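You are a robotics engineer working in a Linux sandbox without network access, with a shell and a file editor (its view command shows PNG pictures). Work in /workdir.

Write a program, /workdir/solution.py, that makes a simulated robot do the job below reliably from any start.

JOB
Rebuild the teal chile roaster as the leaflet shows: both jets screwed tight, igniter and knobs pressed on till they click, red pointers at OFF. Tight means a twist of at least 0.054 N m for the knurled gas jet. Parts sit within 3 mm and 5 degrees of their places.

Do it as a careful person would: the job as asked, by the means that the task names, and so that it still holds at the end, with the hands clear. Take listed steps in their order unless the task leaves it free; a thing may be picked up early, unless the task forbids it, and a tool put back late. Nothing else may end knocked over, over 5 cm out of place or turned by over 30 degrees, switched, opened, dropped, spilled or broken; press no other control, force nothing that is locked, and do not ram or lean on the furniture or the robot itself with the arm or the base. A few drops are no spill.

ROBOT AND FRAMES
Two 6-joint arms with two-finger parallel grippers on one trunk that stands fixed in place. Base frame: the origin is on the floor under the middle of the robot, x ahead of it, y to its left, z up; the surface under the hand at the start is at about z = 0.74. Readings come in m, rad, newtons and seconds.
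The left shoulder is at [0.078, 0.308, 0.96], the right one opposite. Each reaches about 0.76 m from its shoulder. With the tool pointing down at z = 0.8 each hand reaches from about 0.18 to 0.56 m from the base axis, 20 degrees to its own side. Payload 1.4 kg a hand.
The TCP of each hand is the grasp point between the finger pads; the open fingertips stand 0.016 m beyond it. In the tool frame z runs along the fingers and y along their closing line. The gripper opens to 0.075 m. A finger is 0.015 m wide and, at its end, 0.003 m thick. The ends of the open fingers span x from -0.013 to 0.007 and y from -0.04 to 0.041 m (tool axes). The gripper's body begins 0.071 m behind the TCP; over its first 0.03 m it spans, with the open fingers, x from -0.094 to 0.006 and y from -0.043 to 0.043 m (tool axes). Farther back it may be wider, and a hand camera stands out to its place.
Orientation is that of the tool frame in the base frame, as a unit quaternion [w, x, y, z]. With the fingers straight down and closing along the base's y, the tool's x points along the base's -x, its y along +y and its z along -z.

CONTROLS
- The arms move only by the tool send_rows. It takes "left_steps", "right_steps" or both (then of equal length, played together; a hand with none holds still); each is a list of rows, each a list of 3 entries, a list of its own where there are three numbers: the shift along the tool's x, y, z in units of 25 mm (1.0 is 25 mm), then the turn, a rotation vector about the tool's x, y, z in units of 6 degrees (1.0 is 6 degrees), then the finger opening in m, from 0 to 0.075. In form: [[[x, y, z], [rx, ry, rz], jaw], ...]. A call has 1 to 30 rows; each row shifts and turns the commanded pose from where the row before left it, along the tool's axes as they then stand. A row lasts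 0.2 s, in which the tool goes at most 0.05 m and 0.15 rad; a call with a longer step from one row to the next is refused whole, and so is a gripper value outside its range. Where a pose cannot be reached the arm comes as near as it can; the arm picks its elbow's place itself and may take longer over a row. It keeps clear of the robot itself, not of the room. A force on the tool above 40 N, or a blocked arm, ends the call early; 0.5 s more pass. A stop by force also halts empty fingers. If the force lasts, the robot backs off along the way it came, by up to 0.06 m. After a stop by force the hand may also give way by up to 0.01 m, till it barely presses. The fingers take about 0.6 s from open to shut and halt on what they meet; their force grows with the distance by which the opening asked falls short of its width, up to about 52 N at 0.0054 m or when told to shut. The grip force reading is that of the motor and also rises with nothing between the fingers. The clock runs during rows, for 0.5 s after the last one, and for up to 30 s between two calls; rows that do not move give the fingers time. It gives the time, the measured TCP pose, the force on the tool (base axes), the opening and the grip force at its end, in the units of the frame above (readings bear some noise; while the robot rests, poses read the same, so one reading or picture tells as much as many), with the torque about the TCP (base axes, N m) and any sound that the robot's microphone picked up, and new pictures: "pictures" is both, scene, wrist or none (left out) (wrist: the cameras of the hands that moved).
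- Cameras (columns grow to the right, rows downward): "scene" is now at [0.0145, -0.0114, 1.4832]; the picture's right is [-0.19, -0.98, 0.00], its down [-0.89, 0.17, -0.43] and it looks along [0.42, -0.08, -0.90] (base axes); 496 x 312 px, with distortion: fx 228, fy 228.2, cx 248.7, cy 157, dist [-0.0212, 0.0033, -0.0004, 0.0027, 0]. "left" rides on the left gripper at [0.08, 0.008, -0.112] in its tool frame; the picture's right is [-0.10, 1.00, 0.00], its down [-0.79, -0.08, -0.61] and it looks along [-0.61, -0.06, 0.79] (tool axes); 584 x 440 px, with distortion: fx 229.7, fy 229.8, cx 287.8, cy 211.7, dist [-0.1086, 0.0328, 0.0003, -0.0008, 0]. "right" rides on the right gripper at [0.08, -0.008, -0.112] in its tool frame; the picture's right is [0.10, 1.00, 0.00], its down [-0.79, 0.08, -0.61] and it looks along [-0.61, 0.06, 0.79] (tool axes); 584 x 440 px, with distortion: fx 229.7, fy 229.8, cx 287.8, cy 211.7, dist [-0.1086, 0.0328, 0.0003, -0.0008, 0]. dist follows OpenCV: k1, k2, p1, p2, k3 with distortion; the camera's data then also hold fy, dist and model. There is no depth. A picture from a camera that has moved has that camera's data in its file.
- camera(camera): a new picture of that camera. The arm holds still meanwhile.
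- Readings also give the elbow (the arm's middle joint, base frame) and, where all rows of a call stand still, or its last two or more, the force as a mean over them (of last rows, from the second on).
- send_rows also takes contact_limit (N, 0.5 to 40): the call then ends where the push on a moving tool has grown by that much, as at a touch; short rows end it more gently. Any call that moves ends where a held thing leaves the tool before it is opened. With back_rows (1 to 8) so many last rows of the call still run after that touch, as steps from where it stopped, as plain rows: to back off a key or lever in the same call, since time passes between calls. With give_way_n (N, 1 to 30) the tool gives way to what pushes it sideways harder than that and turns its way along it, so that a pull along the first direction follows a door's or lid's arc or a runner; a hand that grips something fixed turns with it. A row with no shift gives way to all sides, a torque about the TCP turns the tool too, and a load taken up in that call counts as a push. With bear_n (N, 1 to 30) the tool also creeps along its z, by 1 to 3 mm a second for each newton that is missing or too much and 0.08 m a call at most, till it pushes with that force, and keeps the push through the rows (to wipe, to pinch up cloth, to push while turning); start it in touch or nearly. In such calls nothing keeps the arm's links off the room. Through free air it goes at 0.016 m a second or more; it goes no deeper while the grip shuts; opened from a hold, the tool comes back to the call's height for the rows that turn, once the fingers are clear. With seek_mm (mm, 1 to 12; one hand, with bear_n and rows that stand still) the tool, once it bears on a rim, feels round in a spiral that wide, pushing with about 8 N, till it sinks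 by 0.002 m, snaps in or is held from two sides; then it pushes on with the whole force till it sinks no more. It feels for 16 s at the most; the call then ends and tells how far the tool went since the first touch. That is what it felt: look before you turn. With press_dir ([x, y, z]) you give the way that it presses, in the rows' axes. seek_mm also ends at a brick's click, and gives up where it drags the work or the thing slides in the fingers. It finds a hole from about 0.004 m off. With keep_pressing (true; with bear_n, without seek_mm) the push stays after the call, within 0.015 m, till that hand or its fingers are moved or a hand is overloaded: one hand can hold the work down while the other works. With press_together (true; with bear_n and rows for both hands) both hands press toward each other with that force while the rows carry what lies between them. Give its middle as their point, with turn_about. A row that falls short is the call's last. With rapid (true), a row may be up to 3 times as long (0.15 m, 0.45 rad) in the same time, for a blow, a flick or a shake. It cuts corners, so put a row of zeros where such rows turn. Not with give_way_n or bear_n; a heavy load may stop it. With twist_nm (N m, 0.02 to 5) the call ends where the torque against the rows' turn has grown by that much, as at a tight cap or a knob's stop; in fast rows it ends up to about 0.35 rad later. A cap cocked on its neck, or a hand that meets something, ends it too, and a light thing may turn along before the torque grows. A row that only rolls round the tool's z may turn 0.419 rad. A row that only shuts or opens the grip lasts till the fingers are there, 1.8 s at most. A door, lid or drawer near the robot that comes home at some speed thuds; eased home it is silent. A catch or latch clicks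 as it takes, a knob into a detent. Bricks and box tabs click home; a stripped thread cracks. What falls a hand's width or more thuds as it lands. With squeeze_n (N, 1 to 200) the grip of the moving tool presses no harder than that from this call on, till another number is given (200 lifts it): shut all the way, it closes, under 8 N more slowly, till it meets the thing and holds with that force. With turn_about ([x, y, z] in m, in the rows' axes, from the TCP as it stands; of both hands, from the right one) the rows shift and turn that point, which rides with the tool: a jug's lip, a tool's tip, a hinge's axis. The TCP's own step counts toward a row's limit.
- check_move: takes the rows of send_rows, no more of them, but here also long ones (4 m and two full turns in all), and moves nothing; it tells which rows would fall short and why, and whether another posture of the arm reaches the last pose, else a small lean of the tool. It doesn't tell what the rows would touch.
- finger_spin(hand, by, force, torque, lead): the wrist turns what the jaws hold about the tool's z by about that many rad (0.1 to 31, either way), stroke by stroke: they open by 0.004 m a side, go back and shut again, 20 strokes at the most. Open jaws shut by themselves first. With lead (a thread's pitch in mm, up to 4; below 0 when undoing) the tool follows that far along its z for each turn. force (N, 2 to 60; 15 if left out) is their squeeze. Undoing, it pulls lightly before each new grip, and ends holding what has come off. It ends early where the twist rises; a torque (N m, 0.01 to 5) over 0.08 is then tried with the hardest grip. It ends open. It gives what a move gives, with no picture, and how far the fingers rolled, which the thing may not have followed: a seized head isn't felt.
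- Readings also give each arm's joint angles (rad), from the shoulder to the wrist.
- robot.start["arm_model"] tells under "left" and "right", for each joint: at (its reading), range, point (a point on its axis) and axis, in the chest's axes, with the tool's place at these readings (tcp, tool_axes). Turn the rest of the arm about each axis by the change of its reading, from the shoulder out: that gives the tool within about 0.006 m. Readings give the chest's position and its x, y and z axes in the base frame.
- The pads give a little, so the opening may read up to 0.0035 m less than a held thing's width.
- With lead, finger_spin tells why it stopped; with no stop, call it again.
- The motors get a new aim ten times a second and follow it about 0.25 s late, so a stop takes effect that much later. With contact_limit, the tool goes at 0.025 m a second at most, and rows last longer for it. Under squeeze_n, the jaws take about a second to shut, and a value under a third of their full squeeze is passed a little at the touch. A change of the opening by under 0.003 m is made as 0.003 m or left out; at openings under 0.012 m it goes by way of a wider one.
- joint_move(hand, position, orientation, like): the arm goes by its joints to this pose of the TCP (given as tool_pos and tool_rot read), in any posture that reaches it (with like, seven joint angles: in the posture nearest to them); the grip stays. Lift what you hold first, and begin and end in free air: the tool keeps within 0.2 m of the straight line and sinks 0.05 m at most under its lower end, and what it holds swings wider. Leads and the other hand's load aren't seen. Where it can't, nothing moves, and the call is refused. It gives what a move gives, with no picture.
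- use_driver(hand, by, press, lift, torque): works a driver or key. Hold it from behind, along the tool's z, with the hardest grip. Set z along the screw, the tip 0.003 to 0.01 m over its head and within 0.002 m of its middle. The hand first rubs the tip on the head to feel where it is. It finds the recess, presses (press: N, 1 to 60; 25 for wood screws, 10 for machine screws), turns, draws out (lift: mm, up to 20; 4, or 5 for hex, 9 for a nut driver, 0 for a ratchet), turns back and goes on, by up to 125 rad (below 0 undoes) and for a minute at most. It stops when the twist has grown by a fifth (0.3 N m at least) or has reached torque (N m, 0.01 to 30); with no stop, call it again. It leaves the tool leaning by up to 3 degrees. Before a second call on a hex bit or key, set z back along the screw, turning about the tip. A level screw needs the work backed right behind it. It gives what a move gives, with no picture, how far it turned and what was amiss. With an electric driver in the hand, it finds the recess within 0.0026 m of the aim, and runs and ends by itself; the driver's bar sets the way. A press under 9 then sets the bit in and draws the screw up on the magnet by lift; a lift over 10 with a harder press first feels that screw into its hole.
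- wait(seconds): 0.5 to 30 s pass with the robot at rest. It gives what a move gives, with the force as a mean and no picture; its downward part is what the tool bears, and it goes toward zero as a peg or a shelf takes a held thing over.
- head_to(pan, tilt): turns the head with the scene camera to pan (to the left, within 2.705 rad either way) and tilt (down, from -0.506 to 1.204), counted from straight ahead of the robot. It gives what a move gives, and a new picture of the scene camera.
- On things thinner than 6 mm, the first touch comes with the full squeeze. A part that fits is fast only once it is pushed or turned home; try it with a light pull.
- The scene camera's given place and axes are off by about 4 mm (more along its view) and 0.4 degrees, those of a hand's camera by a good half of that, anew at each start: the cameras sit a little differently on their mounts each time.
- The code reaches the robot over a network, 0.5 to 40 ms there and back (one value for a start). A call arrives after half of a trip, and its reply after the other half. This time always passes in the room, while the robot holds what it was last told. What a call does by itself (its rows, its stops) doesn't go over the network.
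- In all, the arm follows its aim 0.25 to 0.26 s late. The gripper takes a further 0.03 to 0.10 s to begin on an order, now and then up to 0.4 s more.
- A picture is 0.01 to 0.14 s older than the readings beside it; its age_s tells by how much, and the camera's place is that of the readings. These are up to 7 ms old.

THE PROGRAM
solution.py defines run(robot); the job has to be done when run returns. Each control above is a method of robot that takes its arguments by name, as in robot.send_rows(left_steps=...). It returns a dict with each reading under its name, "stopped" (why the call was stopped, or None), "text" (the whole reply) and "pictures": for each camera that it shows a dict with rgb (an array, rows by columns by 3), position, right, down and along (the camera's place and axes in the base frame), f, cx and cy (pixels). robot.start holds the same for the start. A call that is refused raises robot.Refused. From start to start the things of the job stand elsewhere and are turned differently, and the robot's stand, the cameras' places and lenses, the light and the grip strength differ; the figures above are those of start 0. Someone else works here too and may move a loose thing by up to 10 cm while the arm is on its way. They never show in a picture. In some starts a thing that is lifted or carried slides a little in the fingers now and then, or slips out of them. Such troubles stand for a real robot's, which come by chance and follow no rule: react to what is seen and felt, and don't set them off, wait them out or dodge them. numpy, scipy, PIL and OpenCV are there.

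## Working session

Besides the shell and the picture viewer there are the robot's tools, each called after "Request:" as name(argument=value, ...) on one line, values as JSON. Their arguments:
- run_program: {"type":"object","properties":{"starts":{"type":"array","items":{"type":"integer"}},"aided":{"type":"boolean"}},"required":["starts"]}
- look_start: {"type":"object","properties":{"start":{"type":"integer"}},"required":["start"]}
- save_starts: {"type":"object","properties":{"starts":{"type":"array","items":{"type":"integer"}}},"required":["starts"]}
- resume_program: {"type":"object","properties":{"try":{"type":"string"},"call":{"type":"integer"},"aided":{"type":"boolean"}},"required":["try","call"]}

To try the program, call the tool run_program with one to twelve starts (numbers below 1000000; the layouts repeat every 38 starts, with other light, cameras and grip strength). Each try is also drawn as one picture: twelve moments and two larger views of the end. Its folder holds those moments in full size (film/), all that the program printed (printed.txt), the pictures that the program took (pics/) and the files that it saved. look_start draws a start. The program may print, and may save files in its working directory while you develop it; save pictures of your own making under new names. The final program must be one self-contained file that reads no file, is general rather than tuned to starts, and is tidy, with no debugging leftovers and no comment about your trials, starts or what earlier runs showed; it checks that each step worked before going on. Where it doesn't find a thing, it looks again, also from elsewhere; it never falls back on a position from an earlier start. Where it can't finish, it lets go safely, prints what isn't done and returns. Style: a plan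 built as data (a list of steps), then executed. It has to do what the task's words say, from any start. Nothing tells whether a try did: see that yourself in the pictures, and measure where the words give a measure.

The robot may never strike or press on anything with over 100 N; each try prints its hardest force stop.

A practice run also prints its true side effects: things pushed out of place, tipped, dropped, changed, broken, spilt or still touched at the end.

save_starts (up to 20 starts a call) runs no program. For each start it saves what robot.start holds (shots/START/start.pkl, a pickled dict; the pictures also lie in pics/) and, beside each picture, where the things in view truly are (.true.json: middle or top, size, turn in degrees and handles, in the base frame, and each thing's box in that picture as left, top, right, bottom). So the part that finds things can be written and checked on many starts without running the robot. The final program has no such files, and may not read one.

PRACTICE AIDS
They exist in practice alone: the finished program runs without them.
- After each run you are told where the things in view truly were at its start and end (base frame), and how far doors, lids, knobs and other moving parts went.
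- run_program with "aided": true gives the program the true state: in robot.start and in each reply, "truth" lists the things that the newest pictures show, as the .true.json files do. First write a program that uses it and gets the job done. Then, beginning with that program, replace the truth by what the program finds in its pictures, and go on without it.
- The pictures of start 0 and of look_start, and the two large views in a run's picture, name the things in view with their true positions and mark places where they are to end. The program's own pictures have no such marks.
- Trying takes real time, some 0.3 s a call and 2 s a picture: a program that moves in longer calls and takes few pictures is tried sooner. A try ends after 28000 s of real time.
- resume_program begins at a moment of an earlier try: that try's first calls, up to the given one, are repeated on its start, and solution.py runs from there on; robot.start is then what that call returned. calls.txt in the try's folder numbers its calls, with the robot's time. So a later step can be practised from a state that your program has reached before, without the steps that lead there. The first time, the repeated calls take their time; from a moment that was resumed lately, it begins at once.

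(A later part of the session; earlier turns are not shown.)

```bash
cd /workdir; cat src/84_skills.py
```

```text
# --------------------------------------------------------- moving the parts

# Where to try around a seat, in units of its play, along and across the camera's view.
HOPS = [(0, 0), (1.2, 0), (-1.2, 0), (0.6, 1), (-0.6, -1), (0.6, -1), (-0.6, 1),
        (0, 0), (2.4, 0), (-2.4, 0), (1.8, 1), (-1.8, -1), (1.8, -1), (-1.8, 1), (0, 2), (0, -2)]


def clear_height(grip, grasp, top):
    """By how much the fingers have to rise from a grasp to be clear of what they straddle."""
    return top + 9 - carry(grasp, hand_points(grip.opening)[0])[:, 2].min()


def top_of(kind, pose):
    return carry(pose, kind.surface)[:, 2].max()


def hover(bench, arm, grip, pose):
    """Bring the open hand to rest at a pose above a grasp, and take a picture."""
    arm.jaw = grip.opening
    bench.move(arm, pose)
    arm.settle(pose, tries=1)
    return bench.shoot(arm)


def reach_down(arm, grip, grasp, height):
    """Bring the open hand down to a grasp from that height."""
    back, above = grip.way_out(grasp, height)
    if norm((above - arm.pose)[:2, 3]) > 2:
        arm.settle(above, 1.5, 2, PADS[:3, 3])
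    arm.line(back, grasp)
    arm.settle(grasp, 0.8, 3, PADS[:3, 3])
    note("reached", twist(arm.pose, grasp))
    if arm.pose[2, 3] > grasp[2, 3] + 4:
        arm.failures.append(grasp)
        raise Trouble("something is in the fingers' way")


def close_on(arm, grip, grasp, height):
    """Go down to a grasp and take hold. Gives the pose of the still open hand."""
    reach_down(arm, grip, grasp, height)
    reached = arm.pose
    arm.grip(0, squeeze_n=grip.squeeze)
    note("gripped", arm.width, grip.width, twist(arm.pose, grasp))
    if not grip.fits(arm.width):
        arm.failures.append(grasp)
        raise Trouble("the fingers did not close on the part")
    return reached


def let_go(arm, grip, height):
    arm.relax()
    arm.grip(grip.opening)
    arm.load = None
    arm.line(*grip.way_out(arm.pose, height))


def by_handle(shot, pose):
    """The pose of the screen as its handle alone tells it, which is what counts for the fingers."""
    guess, shot.bodies = pose @ HANDLE_PLACE, shot.others(SCREEN.shape)
    places = grid(guess[:2, 3], 30, 2).reshape(-1, 3) + (0, 0, guess[2, 3])
    starts = HANDLE.guesses(shot, [at(0, 0, 0, yaw_of(guess) + turn) for turn in range(-12, 13, 4)], places, 1)
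    fit = max((fit_edges(shot, HANDLE, start, spread(4, 1.5, 1, 5), (8, 6, 4, 2, 2)) for start in (guess, *starts)),
              key=lambda fit: fit.score)
    note("handle", fit.score, twist(fit.pose, guess))
    if fit.score < 0.5:
        raise Trouble("the screen's handle can't be made out")
    return fit.pose @ inv(HANDLE_PLACE)


def approach(bench, arm, part, grip, grasp):
    """Measure a part anew from above a grasp on it. Gives the hand's pose for it and the height."""
    planned = part.pose @ grasp
    height = clear_height(grip, planned, top_of(part.kind, part.pose))
    shot = hover(bench, arm, grip, grip.way_out(planned, height)[-1])
    pose = bench.remeasure(arm, shot, part).pose
    if part.kind is SCREEN and part in bench.loose:
        pose = by_handle(shot, pose)
        part.pose = bench.rest(SCREEN, pose)[0]
    moved = twist(pose @ grasp, planned)
    if part not in bench.loose or norm(moved[:3]) > 12 or norm(moved[3:]) > 0.25:
        raise Trouble(f"the {part.kind.name} is not where it was")
    return pose @ grasp, height


def pick(bench, route):
    arm, part, grip = route.arm, route.part, route.grip
    grasp, height = approach(bench, arm, part, grip, route.grasp)
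    try:
        reached = close_on(arm, grip, grasp, height)
    except Trouble:
        part.doubt()
        part.misses += 1
        if part.misses > 1:
            bench.forget(part)
        raise
    bench.loose.remove(part)
    # The fingers square the part up between them, but not along their faces.
    offset = twist(inv(reached @ PADS) @ grasp @ PADS, np.eye(4)) * (1, 0, 1, 0, 1, 0)
    arm.load, arm.hold, arm.weight = part, grip, part.kind.weight
    arm.held = PADS @ nudge(np.eye(4), offset) @ inv(route.grasp @ PADS)
    arm.line(raised(arm.pose, part.kind.lift + 10))


def rake(bench, part):
    """Roll a lying part out into the open, with one fingertip behind it and the other ahead."""
    cost, arm, start, pull = plan_rake(bench, part)
    note("rake", cost, start, pull)
    if cost > 2 * HOPELESS:
        bench.forget(part)
        raise Trouble(f"no finger gets behind the {part.kind.name}")
    start, height = approach(bench, arm, part, RAKE, inv(part.pose) @ start)
    reach_down(arm, RAKE, start, height)
    arm.line(pull @ start, pace=4)
    arm.settle(pull @ start, tries=1)
    part.pose = pull @ part.pose
    arm.line(raised(arm.pose, height + 10))
    bench.remeasure(arm, bench.shoot(arm), part)


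def fetch(bench, step):
    """Take up the part for a step that is easiest to bring to its seat, or first set it free."""
    route = min((Route(bench, part, step) for part in bench.search(step.kind)),
                key=lambda route: route.cost)
    note("route", route.cost, route.arm.side, route.part.pose, route.part.pose @ route.grasp)
    if route.cramped and tilt_of(route.part.pose) > 80 and step.kind in (JET, IGNITER):
        rake(bench, route.part)
    elif route.cost < HOPELESS:
        pick(bench, route)
    else:
        bench.forget(route.part)
        raise Trouble(f"the {step.kind.name} lies where no hand can take it")


def slid_supports(arm, shot):
    """Of all ways in which the pads may hold a support, those where it is darker than what lies beside it."""
    plane = grid((20, 38), (42, 50), 3).reshape(-1, 3)[:, [0, 2, 1]]
    gaps = norm(plane[:, None] - SUPPORT.surface * (1, 0, 1)).min(1)
    spots, beside = plane[gaps < 8], plane[abs(gaps - 6.5) < 1.5][::2]
    within = (cores := SUPPORT.cores[BLACK] * (1, 0, 1))[norm(beside[:, None] - cores).argmin(1)]
    poses = np.array([[pivoted(arm.held, angle)] * len(spots) for angle in range(-110, 111, 5)])
    poses[..., :3, 3] += (PADS[:3, 3] - carry(poses[:, 0], spots)) * (1, 0, 1)
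    poses, darkness = poses.reshape(-1, 4, 4), shot.bands[..., BLACK]
    inner, outer = (shot.project(carry(arm.pose @ poses, points)) for points in (within, beside))
    contrast = np.clip(shot.sample(darkness, inner) - shot.sample(darkness, outer), -0.15, 0.15)
    seen = shot.sample(shot.unhidden, inner) * shot.sample(shot.unhidden, outer)
    ends = carry(poses, np.array([(0, 0, 0), (50, 0, 67)])).reshape(-1, 6)
    return list(poses[best_apart(ends, (seen * contrast).sum(1), 9, 40)])


def swings(arm, shot):
    """Poses in the tool frame to which a load that is held far from its middle may have swung or slid."""
    if arm.load.kind is SUPPORT:
        return [pivoted(arm.held, angle) for angle in range(-48, 49, 6)] + slid_supports(arm, shot)
    if arm.load.kind in (LARGE_RING, LARGE_COVER):
        axis = np.cross(arm.pose[2, :3], (arm.held - PADS)[:3, 3])
        return [pivoted(arm.held, angle, axis / norm(axis)) for angle in (-10, -5, 5, 10, 15, 20)]
    return []


def fit_load(arm, shot, model, slides, turns, reaches):
    """Fit the part in a hand to a picture. It may have moved between the pads by about so much."""
    def fit(held, start=None):
        lever = np.eye(6)
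        lever[:3, 3:] = np.cross(np.eye(3), (held - PADS)[:3, 3]).T
        lever = np.kron(np.eye(2), arm.pose[:3, :3]) @ lever * np.r_[slides, np.radians(turns)]
        return fit_edges(shot, model, arm.pose @ held, lever @ lever.T, reaches, start)

    def merit(fit):
        moved = twist(fit.pose, arm.pose @ before)
        return fit.score * min(1, fit.count / 35) - norm(moved[:3]) / 500 - norm(moved[3:]) / 12

    kind, before = arm.load.kind, arm.held
    best = best_nearby(lambda start: fit(before, start), arm.pose @ before)
    if best.score < 0.65 and (starts := swings(arm, shot)):
        swung = max(map(fit, starts), key=merit)
        best = swung if merit(swung) > max(merit(best) + 0.1, 0.46) else best
    note("load " + kind.name, shot, kind, best, twist(inv(arm.pose) @ best.pose, arm.held))
    if best.score > 0.4:
        arm.held = inv(arm.pose) @ best.pose
    if norm(twist(arm.held, before)[3:]) > 0.2:
        raise Trouble(f"the {kind.name} has turned in the fingers")


def watch_load(bench, arm, distance, *fitting):
    """Fit an arm's load to a picture that the other hand takes from the side. Gives the landmarks in it."""
    load = arm.pose @ arm.held
    face = load[:3, 1] if arm.load.kind is SUPPORT else np.array([0, 0.4, 0])
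    face = face * np.sign(face @ (0.3, arm.sign, 0))
    try:
        shot = bench.look(bench.other(arm), load[:3, 3], distance, face + (0.2, 0, -0.9))
    except Unseen:
        return []
    if shot.landmarks:
        fit_load(arm, shot, *fitting)
    return shot.landmarks


def measure_load(bench, arm):
    """Fit the part in the hand. Its own camera sees a support edge on, and little of the screen."""
    shot, kind = bench.shoot(arm), arm.load.kind
    if not arm.hold.fits(arm.width):
        raise Trouble(f"the {kind.name} is no longer in the hand")
    if kind is SUPPORT:
        shot.landmarks += watch_load(bench, arm, 240, kind, (3, 0.1, 3), (0.1, 3, 0.1), (6, 4, 3, 2, 2))
    else:
        fit_load(arm, shot, kind, (2, 0.7, 1.2), (1.5, 3, 2), (9, 6, 4, 3, 2, 2))
    if kind is SCREEN and (arm.pose @ arm.held - arm.pose)[1, 3] * arm.sign < -50:
        shot.landmarks += watch_load(bench, arm, 270, RIM, (1.5, 1.5, 2), (3, 3, 3), (12, 9, 6, 4, 3, 2, 2))
    return shot


def take_aim(bench, arm, pose, aside):
    """Bring the load to a pose, measuring it so far to the side of there. Gives a picture from there."""
    spot = min((pose @ at(0, y, 0) for y in (aside, -aside)), key=arm.strain)
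    bench.move(arm, spot)
    arm.settle(spot, tries=1)
    shot = measure_load(bench, arm)
    if aside:
        arm.settle(pose, tries=1)
        return bench.shoot(arm)
    return shot


def lower(arm, pose):
    """Shake the load down while it sinks, and lean on it a little. Gives the height where it stays."""
    def height():
        return (arm.pose @ arm.held - pose @ arm.held)[2, 3]

    for push, low in ((0, 2), (2.5, 0)):
        before = np.inf
        while low < height() < before - 1.5:
            before = height()
            arm.shake(arm.aim(raised(pose, max(0, before - 5)), (0, 0, -push)), 0.6)
        arm.weight = 0.0
    return height()


def seek(bench, arm, station):
    """Lower the load to a pose and, while it rests too high, to others around. Tells whether it went in."""
    def hand(height=0.0):
        return at(*shift, height) @ bench.roaster @ place @ inv(arm.held)

    kind, place, depths, shift = arm.load.kind, inv(bench.roaster) @ station, [], (0, 0)
    on_roaster = place[2, 3] > -20
    for hop in HOPS[:8] if kind.steady else HOPS:
        arm.weight = kind.weight
        if depths:
            arm.line(hand(kind.lift + 6))
        if hop == (0, 0) or depths[-1] > kind.rim + 5:
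            shift = (0, 0)
            shot = take_aim(bench, arm, hand(kind.lift + 8), kind.aside * on_roaster)
        if on_roaster and ROASTER not in shot.landmarks and not bench.surveyed:
            raise Unseen("the roaster is not where it was")
        ahead = (bench.roaster @ place - shot.pose)[:2, 3]
        shift = kind.play * np.array([ahead, ahead[::-1] * (-1, 1)]).T @ hop / norm(ahead)
        arm.settle(hand(kind.lift), 0.5, 4, arm.held[:3, 3])
        note("poised", bench, arm, place, shift)
        if kind is SCREEN:
            arm.settle(hand(), 0.5, 4, arm.held[:3, 3])    # nothing guides it, so it is steered all the way
            note("lowered", bench, arm, place, 0.0)
            return True
        depths.append(lower(arm, hand()))
        note("lowered", bench, arm, place, depths[-1])
        if depths[-1] < (max(0.55 * kind.rim, max(depths) - 0.7 * kind.rim) if on_roaster else 6):
            return True
    arm.failures.append(hand())
    return False


def set_down(bench, arm):
    part = arm.load
    part.pose = arm.pose @ arm.held
    let_go(arm, arm.hold, clear_height(arm.hold, arm.pose, top_of(part.kind, part.pose)))
    bench.loose.append(part)
    return part


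def pull_free(bench, arm):
    """Lift the load off what it rests on. If it is jammed there, let it go rather than drag things along."""
    start = arm.pose
    arm.line(raised(start, 35))
    arm.shake(arm.command)
    if (arm.pose - start)[2, 3] < 12:
        bench.forget(part := set_down(bench, arm))
        raise Trouble(f"the {part.kind.name} is jammed")


def put_back(bench):
    """Set the part in the hand down where it was taken."""
    seek(bench, bench.carrier, bench.carrier.load.pose)
    part = set_down(bench, bench.carrier)
    part.pose = bench.rest(part.kind, part.pose)[0]
    part.doubt()


def sits_right(step, pose, room):
    off, turn = (pose - step.seat)[:3, 3], wrap(yaw_of(inv(step.seat) @ pose), step.kind.symmetry)
    note("confirm", off, tilt_of(pose), turn)
    return (norm(off[:2]) < room and abs(off[2]) < max(3, 0.4 * step.kind.rim) and tilt_of(pose) < step.kind.lean
            and (abs(turn) < 4.2 or step.kind.symmetry == ROUND))


def confirm(bench, arm, step, part):
    """Look whether a part sits on its seat, if in doubt from more sides, and book it so."""
    # At first the part is asked to sit well inside the 3 mm, since this measure has its own error.
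    room = min(3.0, 2.2 + 0.25 * bench.rejected.count(step))
    if step.kind is SCREEN:
        with suppress(Trouble):
            part.pose = by_handle(bench.look(arm, (part.pose @ HANDLE_PLACE)[:3, 3], 150), part.pose)
    guess, poses = inv(bench.roaster) @ part.pose, []
    for directions in ((RIGHTWARD, LEFTWARD), (FORWARD, DOWNWARD)):
        if (pose := bench.inspect(arm, step.kind, guess, directions)) is not None:
            poses.append(pose)
            mean = nudge(pose, twist(poses[0], pose) / 2)
            part.pose = bench.roaster @ mean
            if sits_right(step, mean, room):
                bench.loose.remove(part)
                return bench.fitted.append(step)
    if not poses:
        bench.forget(part)
    part.doubt()
    bench.rejected.append(step)
    raise Trouble(f"the {step.kind.name} does not sit right")


def deliver(bench, step):
    """Bring the part in the hand to its seat, or to where a hand can take it better."""
    arm, part = bench.carrier, bench.carrier.load
    route = Route(bench, part, step)
    note("station", route.cost, route.final, route.station)
    if route.cost > 2 * HOPELESS:
        return put_back(bench)
    if not seek(bench, arm, route.station) and not part.kind.steady:
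        pull_free(bench, arm)
        if part.kind is JET or part.pose[2, 3] < ROASTER.level - 20:
            put_back(bench)
        raise Trouble(f"the {part.kind.name} does not go into its seat")
    set_down(bench, arm)
    if route.final:
        confirm(bench, arm, step, part)
    else:
        part.pose = bench.rest(part.kind, part.pose)[0]


# ----------------------------------------------------- fastening the parts

SWING = 109.0    # degrees that the wrist rolls to either side


def take_seated(bench, arm, grip, grasp, top):
    """Take hold of something on the roaster, by a grasp and below a top in the roaster's frame."""
    height = clear_height(grip, grasp, top)
    shot = hover(bench, arm, grip, raised(bench.roaster @ grasp, height))
    if ROASTER not in shot.landmarks and not bench.surveyed:
        raise Unseen("the roaster is not where it was")
    close_on(arm, grip, bench.roaster @ grasp, height)
    return height


def screw(bench, step):
    """Screw a jet down in strokes of the wrist, until it holds against three fresh grips running."""
    def grasp(yaw):
        point = carry(bench.roaster @ step.seat, (0, 0, max(0.5, 3 - turned / 360)))
        return pinch(point, arm.heading(point) + yaw)

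    def roll(start, angle):
        """Turn clockwise. Gives the twist in N m, as the motor and the joint's lag tell it."""
        arm.play([arm.aim(grasp(yaw)) for yaw in np.linspace(start, start - angle, angle // 8 + 2)[1:]])
        lag = (arm.command - arm.bias - arm.q)[5]
        return (arm.reply[arm.side + "_torque"][2] + lag * STIFFNESS[5] / 1000) / 2

    def regrip(yaw):
        """Open, roll back if the wrist is near its limit, and close again."""
        arm.relax()
        arm.grip(grip.opening)
        if yaw < 31 - SWING:
            arm.follow([arm.aim(grasp(back)) for back in np.linspace(yaw, SWING, 20)], 46)
            yaw = SWING
        arm.settle(grasp(yaw), 1.2, 2)
        arm.grip(0, squeeze_n=grip.squeeze)
        if not grip.fits(arm.width):
            raise Trouble("the fingers did not close on the jet")
        return yaw

    grip, turned, holds, last_hold = Grip(None, 13.7, 23, 30), 0, 0, 0
    arm = bench.nearer_arm(carry(bench.roaster, step.seat[:3, 3]))
    take_seated(bench, arm, grip, inv(bench.roaster) @ grasp(-20), top_of(JET, step.seat))
    arm.grip(grip.opening)
    idle, yaw = np.mean([roll(start, 20) for start in (-20, -40, -60)]), -80
    while holds < 3:
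        if turned > 1700:
            raise Trouble("the jet does not get tight")
        if yaw < 31 - SWING or (holds and last_hold == turned):
            yaw = regrip(yaw)
        angle = 31 if 45 < turned < 1000 and not holds else 8
        effort = roll(yaw, angle) - idle
        yaw, turned = yaw - angle, turned + angle
        if effort > 0.1:
            holds, last_hold = holds + 1, turned
        elif turned > last_hold + 32:
            holds = 0
        note("screw", turned, effort, idle, arm.width, twist(arm.pose, grasp(yaw)))
    let_go(arm, grip, 25)


def press(bench, step):
    """Push a part home, harder and harder until it clicks."""
    kind, relief, options = step.kind, bench.relief(without=step), []
    for arm, grip in itertools.product(bench.arms, kind.grips[-2:]):
        grasps = (bench.roaster @ step.seat @ kind.turns[:, None] @ grip.poses).reshape(-1, 4, 4)
        cost = hand_costs(arm, grasps, grip.opening, relief) + 15 * (grip is not kind.grips[-1])
        cost[cost < np.inf] += np.minimum(arm.strain(arm.overshoot(grasps[cost < np.inf], (0, 0, -28))), 100)
        options.append((cost.min(), arm, grip, grasps[cost.argmin()]))
    cost, arm, grip, grasp = min(options, key=lambda option: option[0])
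    note("press", cost, arm.side, grasp, grip.width)
    height = take_seated(bench, arm, grip, inv(bench.roaster) @ grasp, top_of(kind, step.seat))
    pose, clicks = arm.pose, arm.clicks
    for force in range(8, 37, 4):
        arm.follow([arm.aim(pose, (0, 0, -force))], 15)
        arm.shake(arm.command, np.interp(force, (16, 28), (0, 0.7)))
        note("push", force, twist(arm.pose, pose), arm.clicks - clicks)
        if arm.clicks > clicks:
            return let_go(arm, grip, height)
    arm.failures.append(grasp)
    raise Trouble(f"the {kind.name} does not click")


# ------------------------------------------------------ sliding the roaster

STRETCH = 12.0    # by so much the arm gives before the roaster follows


def drag(bench, arm, grip, shift):
    """Pull the roaster along the table, bearing some of its weight and building up the force that it takes."""
    goal, force, lift, bench.surveyed = frame(shift) @ arm.pose, 9.0, 6.0, False
    for _ in range(14):
        before = arm.pose
        left = (goal - before)[:3, 3] * (1, 1, 0)
        if left @ shift < 8 * norm(shift) or (before - goal)[2, 3] > 5:
            break
        way = left / norm(left)
        pose = frame(-way * max(0, norm(left) - 20)) @ goal
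        try:
            arm.follow([arm.aim(pose, way * force + (0, 0, lift))], 15)
        except Blocked:
            lift = min(lift + 2, 12)
        if not grip.fits(arm.width):
            raise Trouble("the roaster has slipped out of the fingers")
        bench.calibration.put(ROASTER, frame((arm.pose - before)[:3, 3]) @ bench.roaster, 6, 3)
        force = np.clip(force + 0.15 * (pose - arm.pose)[:3, 3] @ way, 0, 17)
    note("drag", arm.pose, twist(arm.pose, goal), force, lift, arm.width)


def towing_grasp(bench, arm, shift):
    """A grasp on the igniter's socket or the burner's collar. Pulled by the one that trails, the roaster veers."""
    across, options = wrap(yaw_of(bench.roaster), 180) - 90 * arm.sign, []
    for point, yaw, grip in (((*SOCKET, 1.5), -45 * arm.sign, Grip(None, 18.8, 33)),
                             ((42.6, 0, 0.5), across, Grip(None, 4.8, 19))):
        point = carry(bench.roaster, point)
        grasps, trails = pinches(point, [yaw], range(0, 50, 3)), point[0] > bench.roaster[0, 3]
        cost = (arm.strain(grasps) + arm.strain(raised(grasps, 20)) + 0.5 * tilt_of(grasps) + 50 * trails
                + np.minimum(arm.strain(at(shift - 25, 0, 0) @ grasps), 60)
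                + 30 * sum(norm(pose[:3, 3] - point) < 50 for pose in arm.failures))
        options.append((cost.min(), grip, grasps[cost.argmin()]))
    cost, grip, grasp = min(options, key=lambda option: option[0])
    if cost == np.inf:
        raise Trouble("the roaster is out of reach")
    return grip, grasp


def bring_roaster(bench):
    """Slide the roaster straight in, to where upright hands can work on it."""
    arm = bench.nearer_arm(bench.roaster[:3, 3])
    lane = carry(bench.roaster, (-32, 0, 0))[1]
    goal = 345 if abs(yaw_of(bench.roaster)) < 90 else 320
    for _ in range(10):
        if bench.roaster[0, 3] < goal + 18:
            return
        shift = max(-100, goal - bench.roaster[0, 3]) - STRETCH
        grip, grasp = towing_grasp(bench, arm, shift)
        take_seated(bench, arm, grip, inv(bench.roaster) @ grasp, 9)
        try:
            drag(bench, arm, grip, np.array([shift, np.clip(lane - grasp[1, 3], -10, 10), 0]))
        except Trouble:
            arm.failures.append(grasp)
            raise
        let_go(arm, grip, 35)
        if ROASTER not in bench.shoot(arm).landmarks:
            bench.survey_roaster(arm)
    raise Trouble("the roaster does not come within reach")
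```

```bash
cd /workdir; cat src/90_plan.py src/95_run.py; cat tools/h_drop.py
```

```text
# ---------------------------------------------------------------- the plan

@dataclass(eq=False)
class Step:
    name: str
    kind: Kind
    seat: np.ndarray
    fasten: object = None


def slot(angle):
    return at(0, 0, 0, angle) @ at(101.65, 0, 1, 180)


PLAN = [
    Step("screw in the left gas jet", JET, at(*STUDS[0], 3), screw),
    Step("screw in the right gas jet", JET, at(*STUDS[1], 3), screw),
    Step("press in the igniter", IGNITER, at(*SOCKET, 2), press),
    Step("set the burner body over the jets", BURNER, at(0, 0, 0)),
    Step("set on the large flame ring", LARGE_RING, at(0, 0, 24)),
    Step("set on the large flame cover", LARGE_COVER, at(0, 0, 32)),
    Step("set on the small flame ring", SMALL_RING, at(0, 0, 36)),
    Step("set on the small flame cover", SMALL_COVER, at(0, 0, 44)),
    Step("put in the back left pan support", SUPPORT, slot(45)),
    Step("put in the back right pan support", SUPPORT, slot(315)),
    Step("put in the front left pan support", SUPPORT, slot(135)),
    Step("put in the front right pan support", SUPPORT, slot(225)),
    Step("press on the left knob", KNOB, at(*STEMS[0], 3), press),
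    Step("press on the right knob", KNOB, at(*STEMS[1], 3), press),
    Step("lay the screen on the supports", SCREEN, at(0, 0, 70.5, -90)),
]


# ---------------------------------------------------------- doing the plan

PATIENCE = 10    # troubles that one piece of work may meet


def get_bearings(bench):
    bench.find_landmarks()
    for arm in bench.arms:
        bench.place_lens(arm)
        bench.survey_roaster(arm)


def seat_part(bench, step):
    for _ in range(12):
        (deliver if bench.carrier else fetch)(bench, step)
        if step in bench.fitted:
            return
    raise Trouble(f"the {step.kind.name} does not get nearer to its seat")


def recover(bench, trouble):
    """After a trouble: stop pushing, see what the hands still hold, and lift them clear."""
    for arm in bench.arms:
        arm.bias = np.zeros(6)
        if arm.pose[2, 3] > 930 and not arm.load:
            continue
        arm.relax()
        if arm.load and not arm.hold.fits(arm.width):
            bench.lose(arm.load.kind, arm.pose @ arm.held)
            arm.load = None
        arm.weight = arm.load.kind.weight if arm.load else 0.0
        if not arm.load and arm.jaw == 0:
            arm.grip(arm.width + 12)
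        arm.line((raised if arm.load else drawn_back)(arm.pose, 30))
        if arm.load and arm.load.kind is SUPPORT:
            with suppress(Trouble):
                measure_load(bench, arm)
    if isinstance(trouble, Unseen):
        arm = bench.carrier or bench.nearer_arm(bench.roaster[:3, 3])
        try:
            bench.survey_roaster(arm)
        except Unseen:
            bench.survey_roaster(bench.other(arm))


def persist(bench, work, *arguments):
    """Do a piece of work, and after a trouble go on with it from where things then stand."""
    trouble = None
    for _ in range(PATIENCE):
        try:
            if trouble:
                recover(bench, trouble)
            return work(bench, *arguments)
        except (Trouble, bench.robot.Refused) as error:
            note("TROUBLE", str(error))
            trouble = error
    raise Trouble(str(trouble))


def stand_back(bench):
    """Put back what a hand still holds, and take both hands out of the way."""
    if bench.carrier:
        put_back(bench)
    for arm in bench.arms:
        bench.park(arm)


def run(robot):
    bench, todo = Bench(robot), list(PLAN)
    try:
        for work in (get_bearings, bring_roaster, Bench.survey_parts):
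            persist(bench, work)
        for step in PLAN:
            persist(bench, seat_part, step)
            if step.fasten:
                persist(bench, step.fasten, step)
            todo.remove(step)
    except Trouble as trouble:
        print(f"Stopped, because {trouble}. Not done:", *(step.name for step in todo), sep="\n- ")
    try:
        persist(bench, stand_back)
    except Trouble as trouble:
        print(f"The hands are not out of the way, because {trouble}.")
import sys; sys.path.insert(0,'/workdir/tools')
from dr import *
def run(robot):
    core.PATIENCE=8; OVERRULE[0]=False; CAP[0]=320
    inject({**{k:0 for k in KINDS},SCREEN:0.6,SUPPORT:0.33,KNOB:0.25,JET:0.1},os.getcwd())
    go(robot,steps(range(15)))
```

```bash
cd /workdir; cat src/80_bench.py
```

```text
# --------------------------------------------------------------- the bench

TABLE_PLACES = grid((490, 0), (330, 570), 3).reshape(-1, 3)
LEFTWARD, RIGHTWARD, FORWARD, DOWNWARD = (0.3, 0.8, -1), (0.3, -0.8, -1), (0.9, 0, -1), (0, 0, -1)    # looks
ARMS_APART = 155.0    # the robot keeps the middles of its arms about so far from each other
VIEW_ATTITUDES = np.array([hand_pose((0, 0, 0), yaw, lean) @ at(0, 0, 0, roll)
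                           for yaw in range(-75, 76, 25) for lean in range(0, 61, 5)
                           for roll in range(-90, 91, 30)])


class Bench:
    """Both arms, and what their cameras have told about the things on the table."""

    def __init__(self, robot):
        self.robot, self.calibration = robot, Calibration()
        self.arms = [Arm(robot, side, self.calibration) for side in SHOULDER]
        self.loose = []     # parts that lie about
        self.fitted = []    # steps whose parts sit on their seats
        self.rejected = []  # steps whose parts were found to sit badly, once for each time
        self.traces = {kind: [] for kind in KINDS}    # where parts were lost sight of
        self.unsought = set()    # kinds that have not been looked for since
        self.surveyed = False    # whether the roaster has been looked for since it was last seen

    @property
    def roaster(self):
        return self.calibration.place(ROASTER)

    @property
    def carrier(self):
        """The arm that holds a part, if any does."""
        return next((arm for arm in self.arms if arm.load), None)

    def fixtures(self, without=None):
        return ([(landmark.shape, self.calibration.place(landmark)) for landmark in LANDMARKS]
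                + [(step.kind.shape, self.roaster @ step.seat) for step in self.fitted
                   if step is not without])

    def bodies(self, without=None):
        poses = {part: part.pose for part in self.loose}
        poses.update({arm.load: arm.pose @ arm.held for arm in self.arms if arm.load})
        return self.fixtures(without) + [(part.kind.shape, pose) for part, pose in poses.items()
                                         if part is not without]

    def around(self, arm, without=None):
        """What lies in an arm's view or way. That includes the other hand while it holds something."""
        return self.bodies(without) + self.busy_hand(self.other(arm))

    def busy_hand(self, arm):
        return [(hand_shape(round(arm.width)), arm.pose), (CAMERA_BODY, arm.pose)] if arm.load else []

    def relief(self, without=None, arm=None):
        bodies = self.around(arm, arm.load) if arm else self.bodies(without)
        return Relief([*bodies, (KEEP_OUT, self.calibration.place(BOARD))])

    def free_seats(self, kind):
        return [self.roaster @ step.seat for step in PLAN
                if step.kind is kind and step not in self.fitted]

    def homes(self, kind):
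        return [self.calibration.place(STAND) @ home for home in kind.homes]

    def other(self, arm):
        return self.arms[arm is self.arms[0]]

    def nearer_arm(self, point):
        return min(self.arms, key=lambda arm: norm(point - SHOULDER[arm.side]))

    # Moving the cameras

    def park(self, arm):
        pose = hand_pose((250, 450 * arm.sign, 960), 40 * arm.sign, 10)
        if norm(arm.pose[:3, 3] - pose[:3, 3]) > 60:
            arm.follow(arm.way_to(pose, self.relief(arm=arm)))

    def move(self, arm, pose):
        self.park(self.other(arm))
        arm.follow(arm.way_to(pose, self.relief(arm=arm)))

    def viewpoints(self, arm, point, distance, direction):
        """Poses from which the hand camera sees a point past the fingers, about so, the best first."""
        other, attitudes = self.other(arm), at(0, 0, 0, arm.heading(point)) @ VIEW_ATTITUDES
        sights = attitudes[:, :3, :3] @ (-0.27, 0, 0.96)
        slant = np.degrees(np.arccos(np.clip(sights @ direction / norm(direction), -1, 1)))
        slant += 60 * (cast(self.busy_hand(other), point, -sights)[1] == FINGER)
        backs = np.arange(0, 121, 30)[:, None]
        poses = np.array([attitudes] * len(backs))
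        poses[..., :3, 3] = point - (distance + backs[..., None]) * sights - poses[..., :3, :3] @ arm.mount[:3, 3]
        cost = (slant + 0.15 * backs + 3 * arm.strain(poses) + 3 * norm(arm.angles(poses) - arm.q)).ravel()
        poses = poses.reshape(-1, 4, 4)[cost < np.inf]
        cost = cost[cost < np.inf]
        cost[self.relief(arm=arm).clearance(poses, arm.outline(), 22) < 20] = np.inf
        if other.load:
            gap = norm(skeleton(arm.side, poses)[:, :, None] - skeleton(other.side, other.pose)).min((1, 2))
            cost += np.interp(gap - ARMS_APART, (0, 45), (45, 0), left=np.inf)
        return poses[best_apart(carry(poses, np.array([(0, 0, -150)]))[:, 0], -cost, 35, 12)]

    def look(self, arm, point, distance, direction=DOWNWARD):
        """Take a picture of a point. If the other arm is loaded it stays, and this one goes back the same way."""
        if not arm.load:
            arm.jaw = 75.0
        if not (guest := self.other(arm).load):
            self.park(self.other(arm))
        for pose in self.viewpoints(arm, point, distance, np.array(direction)):
            path = [arm.command, *arm.way_to(pose, self.relief(arm=arm))]
            if not guest or arm.can_follow(path):
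                arm.follow(path)
                arm.play([arm.command])
                shot = self.shoot(arm)
                if guest:
                    arm.follow(path[::-1])
                return shot
        raise Unseen("no view of the place can be reached")

    def shoot(self, arm):
        """Take a picture, and by the landmarks in it correct the calibration and the places of things."""
        shot, place = arm.shoot(self.around(arm)), self.calibration.place
        before = {landmark: place(landmark) for landmark in LANDMARKS}
        shot.landmarks = [landmark for landmark in LANDMARKS if self.sight(arm, shot, landmark)]
        self.surveyed &= ROASTER not in shot.landmarks
        for part in self.loose:
            nearest = min(LANDMARKS, key=lambda landmark: norm((before[landmark] - part.pose)[:3, 3]))
            part.pose = place(nearest) @ inv(before[nearest]) @ part.pose
        arm.locate(shot, self.around(arm))
        return shot

    # Landmarks

    def sight(self, arm, shot, landmark, reach=0):
        """Measure a landmark where it is expected, or up to so far from there."""
        calibration = self.calibration
        calibration.doubt(landmark, 0.15, 0.04)
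        expected = calibration.place(landmark)
        H = calibration.sensitivity(arm.side, arm.q, expected[:3, 3], landmark)
        doubt = calibration.spread(H)
        try:
            fits = [fit_edges(shot, landmark, expected, 4 * doubt, (6, 4, 2, 2))]
            if fits[0].score < 0.65:
                fits += [fit_edges(shot, landmark, expected, 4 * doubt, (16, 12, 8, 6, 4, 2, 2))]
            if reach and fits[-1].score < 0.55:
                fits += [fit_edges(shot, landmark, guess, 4 * doubt + spread(10, 1, 0.2, 3),
                                   (10, 8, 6, 4, 3, 2, 2))
                         for guess in landmark.candidates(shot, expected, reach, reach / 10,
                                                          range(-9, 10, 3), 5)]
        except Unseen:
            return False
        fit = max(fits, key=lambda fit: fit.score)
        seen = twist(fit.pose, expected)
        surprise = seen @ inv(doubt) @ seen
        note("sight " + landmark.name, shot, landmark, fit, seen, surprise)
        if fit.count < 60 or fit.score < np.interp(surprise, (8, 15, 30, 31), (0.32, 0.42, 0.42, 0.55)):
            return False
        if surprise > 30:
            calibration.doubt(landmark, norm(seen[:2]), abs(np.degrees(seen[5])))
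        calibration.update(H, seen, fit.information / (4 if landmark is ROASTER else 16))
        arm.locate(shot, self.around(arm))
        return True

    def survey_roaster(self, arm):
        for distance, direction in ((240, DOWNWARD), (320, DOWNWARD), (220, FORWARD)):
            shot = self.look(arm, carry(self.roaster, (-30, 0, 0)), distance, direction)
            if ROASTER in shot.landmarks or self.sight(arm, shot, ROASTER, 55):
                self.surveyed = True
                return
        self.find_landmarks()
        raise Trouble("the roaster was not where it had been")

    def find_landmarks(self):
        """Find the roaster, the board and the stand with the head's camera."""
        for arm in self.arms:
            self.park(arm)
        missing = list(LANDMARKS)
        for pan, tilt in ((0, 0.95), (0.35, 0.85), (-0.35, 0.85)):
            picture = self.robot.head_to(pan=pan, tilt=tilt)["pictures"]["scene"]
            shot = Shot(picture, camera_pose(picture))
            for landmark in list(missing):
                fit = overview(shot, landmark)
                note("overview " + landmark.name, shot, landmark, fit)
                if fit.score > 0.35:
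                    self.calibration.put(landmark, fit.pose, 8, 1.5)
                    missing.remove(landmark)
            if not missing:
                return
        raise Trouble(f"the {missing[0].name} is not in sight")

    def place_lens(self, arm):
        """Measure where the hand camera sits, by its own fingers over the bare table."""
        for y in (300, 360, 240):
            self.move(arm, hand_pose((320, y * arm.sign, 910), -90 * arm.sign))
            shot, hand = arm.shoot([]), arm.pose
            fit = fit_edges(shot, Fingers(arm.width), hand, spread(3, 3, 0.01, 0.01), (10, 6, 4, 2, 2))
            note("fingers", shot, None, fit, (inv(fit.pose) @ hand)[:3, 3])
            if fit.score > 0.55:
                arm.lens_shift += (inv(fit.pose) @ hand)[:3, 3]
                return
        raise Trouble(f"the {arm.side} fingers can't be made out")

    # Parts

    def rest(self, kind, pose):
        """The pose in which a part would lie about here, and whether it would lie level."""
        seats = [seat for seat in self.free_seats(kind) if abs(seat[2, 3] - pose[2, 3]) < 3]
        for home in self.homes(kind) + seats:
            if norm(home[:2, 3] - pose[:2, 3]) < 6 and pose[2, 2] > 0.98:
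                return at(*pose[:2, 3], home[2, 3], yaw_of(pose)), True
        if (rest := kind.rest_like(pose)) is not None:
            ground, placed, under = Relief(self.fixtures()), pose @ inv(rest), carry(rest, kind.surface)
            high = ground.height(carry(placed, under[under[:, 2] < 2])).max()
            borne = ground.height(circle(placed[:3, 3], 4, 3)).min() > high - 1
            if borne and abs(high - placed[2, 3]) < 5 and tilt_of(placed) < kind.lean + 2:
                return at(*placed[:2, 3], high, yaw_of(placed)) @ rest, True
        return self.grounded(kind, pose), False

    def grounded(self, kind, pose):
        """A pose brought into touch with the table or the board, if it lies in them or just above."""
        points = carry(pose, kind.surface)
        floor = Relief(self.fixtures()).height(points + circle((0, 0, 0), 3, 3)[:, None, :3]).min(0)
        rise = (np.minimum(floor, TABLE + BOARD_TOP) - points[:, 2]).max()
        return raised(pose, rise if rise > -6 else 0)

    def examine(self, arm, shot, kind, pose):
        """Fit a part to a picture, starting from about this pose."""
        def fit(pose, reaches, aslant):
            pose, level = (self.grounded(kind, pose), False) if aslant else self.rest(kind, pose)
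            doubt = spread(6, 0.5, 0.5, 8) if level else spread(6, 3, 8, 8)
            return fit_edges(shot, kind, pose, doubt + arm.spread_at(pose[:3, 3]), reaches)

        def turned_fit(pose, aslant):
            pose = kind.best_turn(shot, fit(pose, (9, 6, 4, 3, 2), aslant).pose)[0]
            return fit(pose, (9, 5, 3, 2, 2) if kind is SCREEN else (3, 2, 2), aslant)

        first = turned_fit(pose, False)
        if 0.25 < first.score < 0.6 and (second := turned_fit(first.pose, True)).score > first.score + 0.15:
            return second
        return first

    def remeasure(self, arm, shot, part):
        """Fit a known part anew, or forget it if the picture does not show it there."""
        fit = best_nearby(lambda pose: self.examine(arm, shot, part.kind, pose), part.pose)
        note("again " + part.kind.name, shot, part.kind, fit)
        if fit.score > (0.3 if norm((fit.pose - part.pose)[:3, 3]) < 4 else 0.45):
            part.pose = self.rest(part.kind, fit.pose)[0]
        else:
            self.forget(part)
        return fit

    def forget(self, part):
        self.loose.remove(part)
        self.lose(part.kind, part.pose)

    def lose(self, kind, pose):
        self.traces[kind].append(pose)
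        self.unsought.add(kind)

    def missing(self, kind):
        there = self.loose + self.fitted + [arm.load for arm in self.arms if arm.load]
        return kind.count - sum(thing.kind is kind for thing in there)

    def take_stock(self, arm, shot):
        """Measure the known parts in a picture anew, and look for those that are missing."""
        shot.blank(self.fixtures())
        for part in [part for part in self.loose if part.kind.in_view(shot, part.pose, 20)]:
            self.remeasure(arm, shot, part)
        arm.locate(shot, self.bodies())
        shot.blank(self.bodies())
        for kind in KINDS:
            # The roaster's top is full of fittings, so it is searched only for what was lost up there.
            lost_high = any(trace[2, 3] > ROASTER.level - 20 for trace in self.traces[kind])
            seats = [seat @ at(0, 0, 0, turn) for seat in self.free_seats(kind)
                     for turn in {0, *kind.spare_turns} if lost_high]
            self.admit(arm, shot, kind, self.homes(kind) + seats + self.traces[kind][-1:])
            if self.missing(kind):
                places = self.open_places(shot)
                places = places[lost_high | (places[:, 2] < ROASTER.level - 20)]
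                self.admit(arm, shot, kind, [guess for rest in kind.rests[:1 if kind is JET else None] for guess in
                                             kind.guesses(shot, headings(rest, ROUND, 15), places, 4)])
                if kind is SCREEN and lost_high and self.missing(kind):
                    self.admit(arm, shot, kind, screen_guesses(shot))

    def open_places(self, shot):
        """Places in a picture where no known part lies. The leaflet behind the board is left out."""
        places = TABLE_PLACES[TABLE_PLACES[:, 0] < self.calibration.place(BOARD)[0, 3] + 175]
        places[:, 2] = Relief(self.fixtures()).height(places)
        places = places[(self.relief().height(places) == places[:, 2]) & (norm(places - shot.eye) < 420)]
        return places[shot.inside(shot.project(places))]

    def admit(self, arm, shot, kind, guesses):
        """Take on the missing parts that a picture shows near these guesses, the clearest first."""
        def evidence(fit):
            return fit.score + kind.likeness(shot, fit.pose)[0]

        fits = [self.examine(arm, shot, kind, kind.best_turn(shot, guess)[0]) for guess in guesses
                if self.missing(kind) and kind.in_view(shot, guess)]
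        for fit in sorted(fits, key=evidence, reverse=True):
            note("stock " + kind.name, shot, kind, fit, evidence(fit))
            new = all(norm((part.pose - fit.pose)[:3, 3]) > 10 for part in self.loose if part.kind is kind)
            clear = (fit.score > 0.45 and evidence(fit) > kind.enough) or (fit.score > 0.6 and fit.count > 100)
            if new and clear and self.missing(kind) and kind.best_turn(shot, fit.pose)[1]:
                astray = all(norm((fit.pose - home)[:3, 3]) > 6 for home in self.homes(kind))
                self.loose.append(Part(kind, self.rest(kind, fit.pose)[0], astray and kind in (JET, IGNITER)))
                arm.locate(shot, self.bodies())
                shot.blank([(kind.shape, fit.pose)])

    def survey_parts(self):
        for landmark, x in ((STAND, -20), (STAND, 160), (BOARD, -110), (BOARD, 70)):
            point = carry(self.calibration.place(landmark), (x, 0, 10))
            arm = self.nearer_arm(point)
            self.take_stock(arm, self.look(arm, point, 260))

    def search(self, kind):
        """The loose parts of a kind. Look where one was lost and, if none is known, all over the table."""
        near = [self.roaster, *self.traces[kind]][-1][:3, 3] * (1, 1, 0)
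        points = grid((460, 0), (220, 420), (220, 210)).reshape(-1, 3)
        points = np.array([near, *sorted(points, key=lambda point: norm(point - near))])
        points[:, 2] = np.maximum(TABLE + 20, Relief(self.fixtures()).height(points, kind.radius // 2))
        points = list(points)
        while (not (parts := [part for part in self.loose if part.kind is kind])
               or (kind in self.unsought and self.missing(kind))):
            if not points:
                self.lose(kind, self.roaster)
                raise Trouble(f"no {kind.name} is to be found")
            arm = self.nearer_arm(points[0])
            self.take_stock(arm, self.look(arm, points.pop(0), 260 + kind.radius / 4))
            self.unsought.discard(kind)
        for part in parts:
            if part.doubtful:
                self.study(part)
        return parts

    def study(self, part):
        """Tell from three sides how a small part lies."""
        kind, arm = part.kind, self.nearer_arm(part.pose[:3, 3])
        point, shots = carry(part.pose, kind.surface.mean(0)), []
        for direction in (LEFTWARD, RIGHTWARD, FORWARD):
            shots.append(self.look(arm, point, 140, direction))
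            shots[-1].blank(self.bodies(without=part))
        places, ground = grid(point[:2], 30, 1.5).reshape(-1, 3), Relief(self.fixtures())
        places[:, 2] = ground.height(places)
        holders = [pose[:3, 3] for pose in self.homes(kind) + self.free_seats(kind)]
        ways = [(rest, np.vstack([places, *holders])) for rest in kind.rests]
        if kind is JET and (propped := ground.height(places, 9) > places[:, 2] + 2).any():
            ways.append((PROPPED, places[propped]))
        merit, pose = likeliest_rest(kind, shots, ways)
        note("study", shots, kind, merit, pose)
        part.pose, part.doubtful = pose if merit > 0.65 else part.pose, False

    def inspect(self, arm, kind, pose, directions):
        """Measure a part on the roaster from some sides. Gives its pose there, if it was seen."""
        doubt, seen = spread(3, 3, 4, 5), False
        for direction in directions:
            middle = carry(self.roaster @ pose, kind.surface.mean(0))
            shot = self.look(arm, middle, 150 + kind.radius, direction)
            guess = self.roaster @ pose
            fit = best_nearby(lambda start: fit_edges(shot, kind, guess, doubt, (8, 5, 3, 2, 2), start), guess)
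            note("inspect " + kind.name, shot, kind, fit)
            if fit.score > 0.4:
                pose, seen = inv(self.roaster) @ fit.pose, True
                doubt = inv(inv(doubt) + fit.information / 4) + spread(0.4, 0.4, 0.4, 0.4)
        return pose if seen else None


def best_nearby(fit_from, pose):
    """The fit from a pose or, if that one is poor, from a little to the side if that is better."""
    fit = fit_from(pose)
    if fit.score > 0.7:
        return fit
    others = [fit_from(at(*shift, 0) @ pose) for shift in ((5, 0), (-5, 0), (0, 5), (0, -5))]
    return max([fit, *others], key=lambda other: other.score + 0.05 * (other is fit))


def knurls(shot, pose):
    """How clearly a picture shows lines along a jet's axis, from -1 to 1."""
    lines = [segment((x, y, 2), (x, y, 10), 1.5) for x, y, *_ in circle((0, 0, 0), JET.shape[0].outer, 1)]
    edges = np.vstack(lines)
    outward, edges = edges[:, :3] * (1, 1, 0) @ pose[:3, :3].T, carry_edges(pose, edges)
    sight = shot.eye - edges[:, :3]
    edges = edges[((outward * sight).sum(1) > 0.45 * norm(outward) * norm(sight)) & shot.sees(edges[:, :3], JET.shape)]
    if len(edges) < 10:
        return 0.0
    pixels, normals = edge_normals(shot, edges)
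    pairs = (np.stack([pixels - 0.7 * way, pixels + 0.7 * way], 1) for way in (normals, normals[:, ::-1] * (1, -1)))
    across, along = (np.ptp(shot.sample(shot.bands[..., BLACK], pair), axis=1).mean() for pair in pairs)
    return (across - along) / (across + along + 0.01)


def pin(shot, pose):
    """The share of the igniter's pin that a picture shows as brass."""
    points = carry(pose, IGNITER.cores[BRASS])
    return np.mean(shot.likeness_at(BRASS, points[None])[0] * shot.sees(points, IGNITER.shape, pose, slack=7))


def likeliest_rest(kind, shots, ways):
    """Among ways of lying and their places, the pose of a jet or the igniter that suits all pictures best."""
    options, body = [], Model(kind.name, kind.shape[:2]) if kind is JET else kind
    for rest, places in ways:
        for attitude in headings(rest, kind.symmetry, 15):
            likeness = np.mean([body.likeness(shot, attitude, places) for shot in shots], 0)
            pose = frame(places[likeness.argmax()]) @ attitude
            fits = [fit_edges(shot, kind, pose, spread(2, 0.7, 0.7, 5), (6, 4, 2, 2)) for shot in shots]
            sign = np.mean([(knurls if kind is JET else pin)(shot, fit.pose) for shot, fit in zip(shots, fits)])
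            merit = (0.4 * likeness.max() + np.mean([fit.score for fit in fits]) + 0.07 * (rest is UPRIGHT)
                     + (max(0, sign - 0.15) if kind is JET else min(3 * sign, 0.6)))
            options.append((merit, nudge(pose, np.mean([twist(fit.pose, pose) for fit in fits], 0))))
    return max(options, key=lambda option: option[0])


def rim_contrast(shot, poses):
    """How well a smooth grey band shows along the screen's rim, for each of many poses."""
    def change(other):
        return np.minimum(abs(outer - other).sum(-1), 0.5)

    ring = circle((0, 0, 4), 1, 0.13)[:, :3]
    inner, outer, beyond = (shot.sample(shot.bands, shot.project(carry(poses, ring * (r, r, 1))))[..., [BLACK, METAL]]
                            for r in (95.5, 99, 105))
    grey, seen = shot.likeness_at(METAL, carry(poses, ring * (97.5, 97.5, 1)))
    merit = 0.3 * grey + seen * (change(beyond) - change(inner) - change(np.roll(outer, 1, 1)))
    return merit.sum(1) / np.maximum(seen.sum(1), 0.6 * len(ring))


def screen_guesses(shot):
    """Poses of the screen at any height and slant above the table. Its handle is found first."""
    rays = TABLE_PLACES[::2] + (0, 0, TABLE) - shot.eye
    places = np.vstack([shot.eye + rays * (z - shot.eye[2]) / rays[:, 2:] for z in (770, 830, 890)])
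    fits = [fit_edges(shot, HANDLE, guess, spread(15, 25, 10, 10), (10, 8, 6, 4, 2, 2))
            for guess in HANDLE.guesses(shot, headings(UPRIGHT, 180, 15), places, 5)]
    handle = max(fits, key=lambda fit: fit.score, default=None)
    if handle is None or handle.score < 0.55:
        return []
    angles = itertools.product([*range(-6, 7, 2), *range(174, 187, 2)], range(-40, 41, 2), range(-32, 33, 4))
    poses = np.array([np.eye(4)] * len(angles := np.array(list(angles)) + (yaw_of(handle.pose), 0, 0)))
    poses[:, :3, :3] = Rotation.from_euler("ZYX", angles, degrees=True).as_matrix()
    poses = np.vstack([frame(shot.eye + share * (handle.pose[:3, 3] - shot.eye)) @ poses @ inv(HANDLE_PLACE)
                       for share in (0.96, 1, 1.04)])
    return list(poses[best_apart(poses[:, :3, 3], rim_contrast(shot, poses), 10, 5)])


def overview(shot, landmark):
    """The best fit of a landmark anywhere in a picture of the whole table."""
    fits = [Fit(None, 0.0, 0, None)]
    for yaw in (0, 180) if landmark is ROASTER else (0,):
        middle = at(520, 0, landmark.level, yaw)
        for rough in landmark.candidates(shot, middle, (200, 420), 12, (-5, 5), 2):
            fits += [fit_edges(shot, landmark, guess, spread(10, 2, 0.5, 5), (6, 4, 3, 2, 2))
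                     for guess in landmark.candidates(shot, rough, 16, 4, range(-15, 16, 3), 1)]
    return max(fits, key=lambda fit: fit.score)
```

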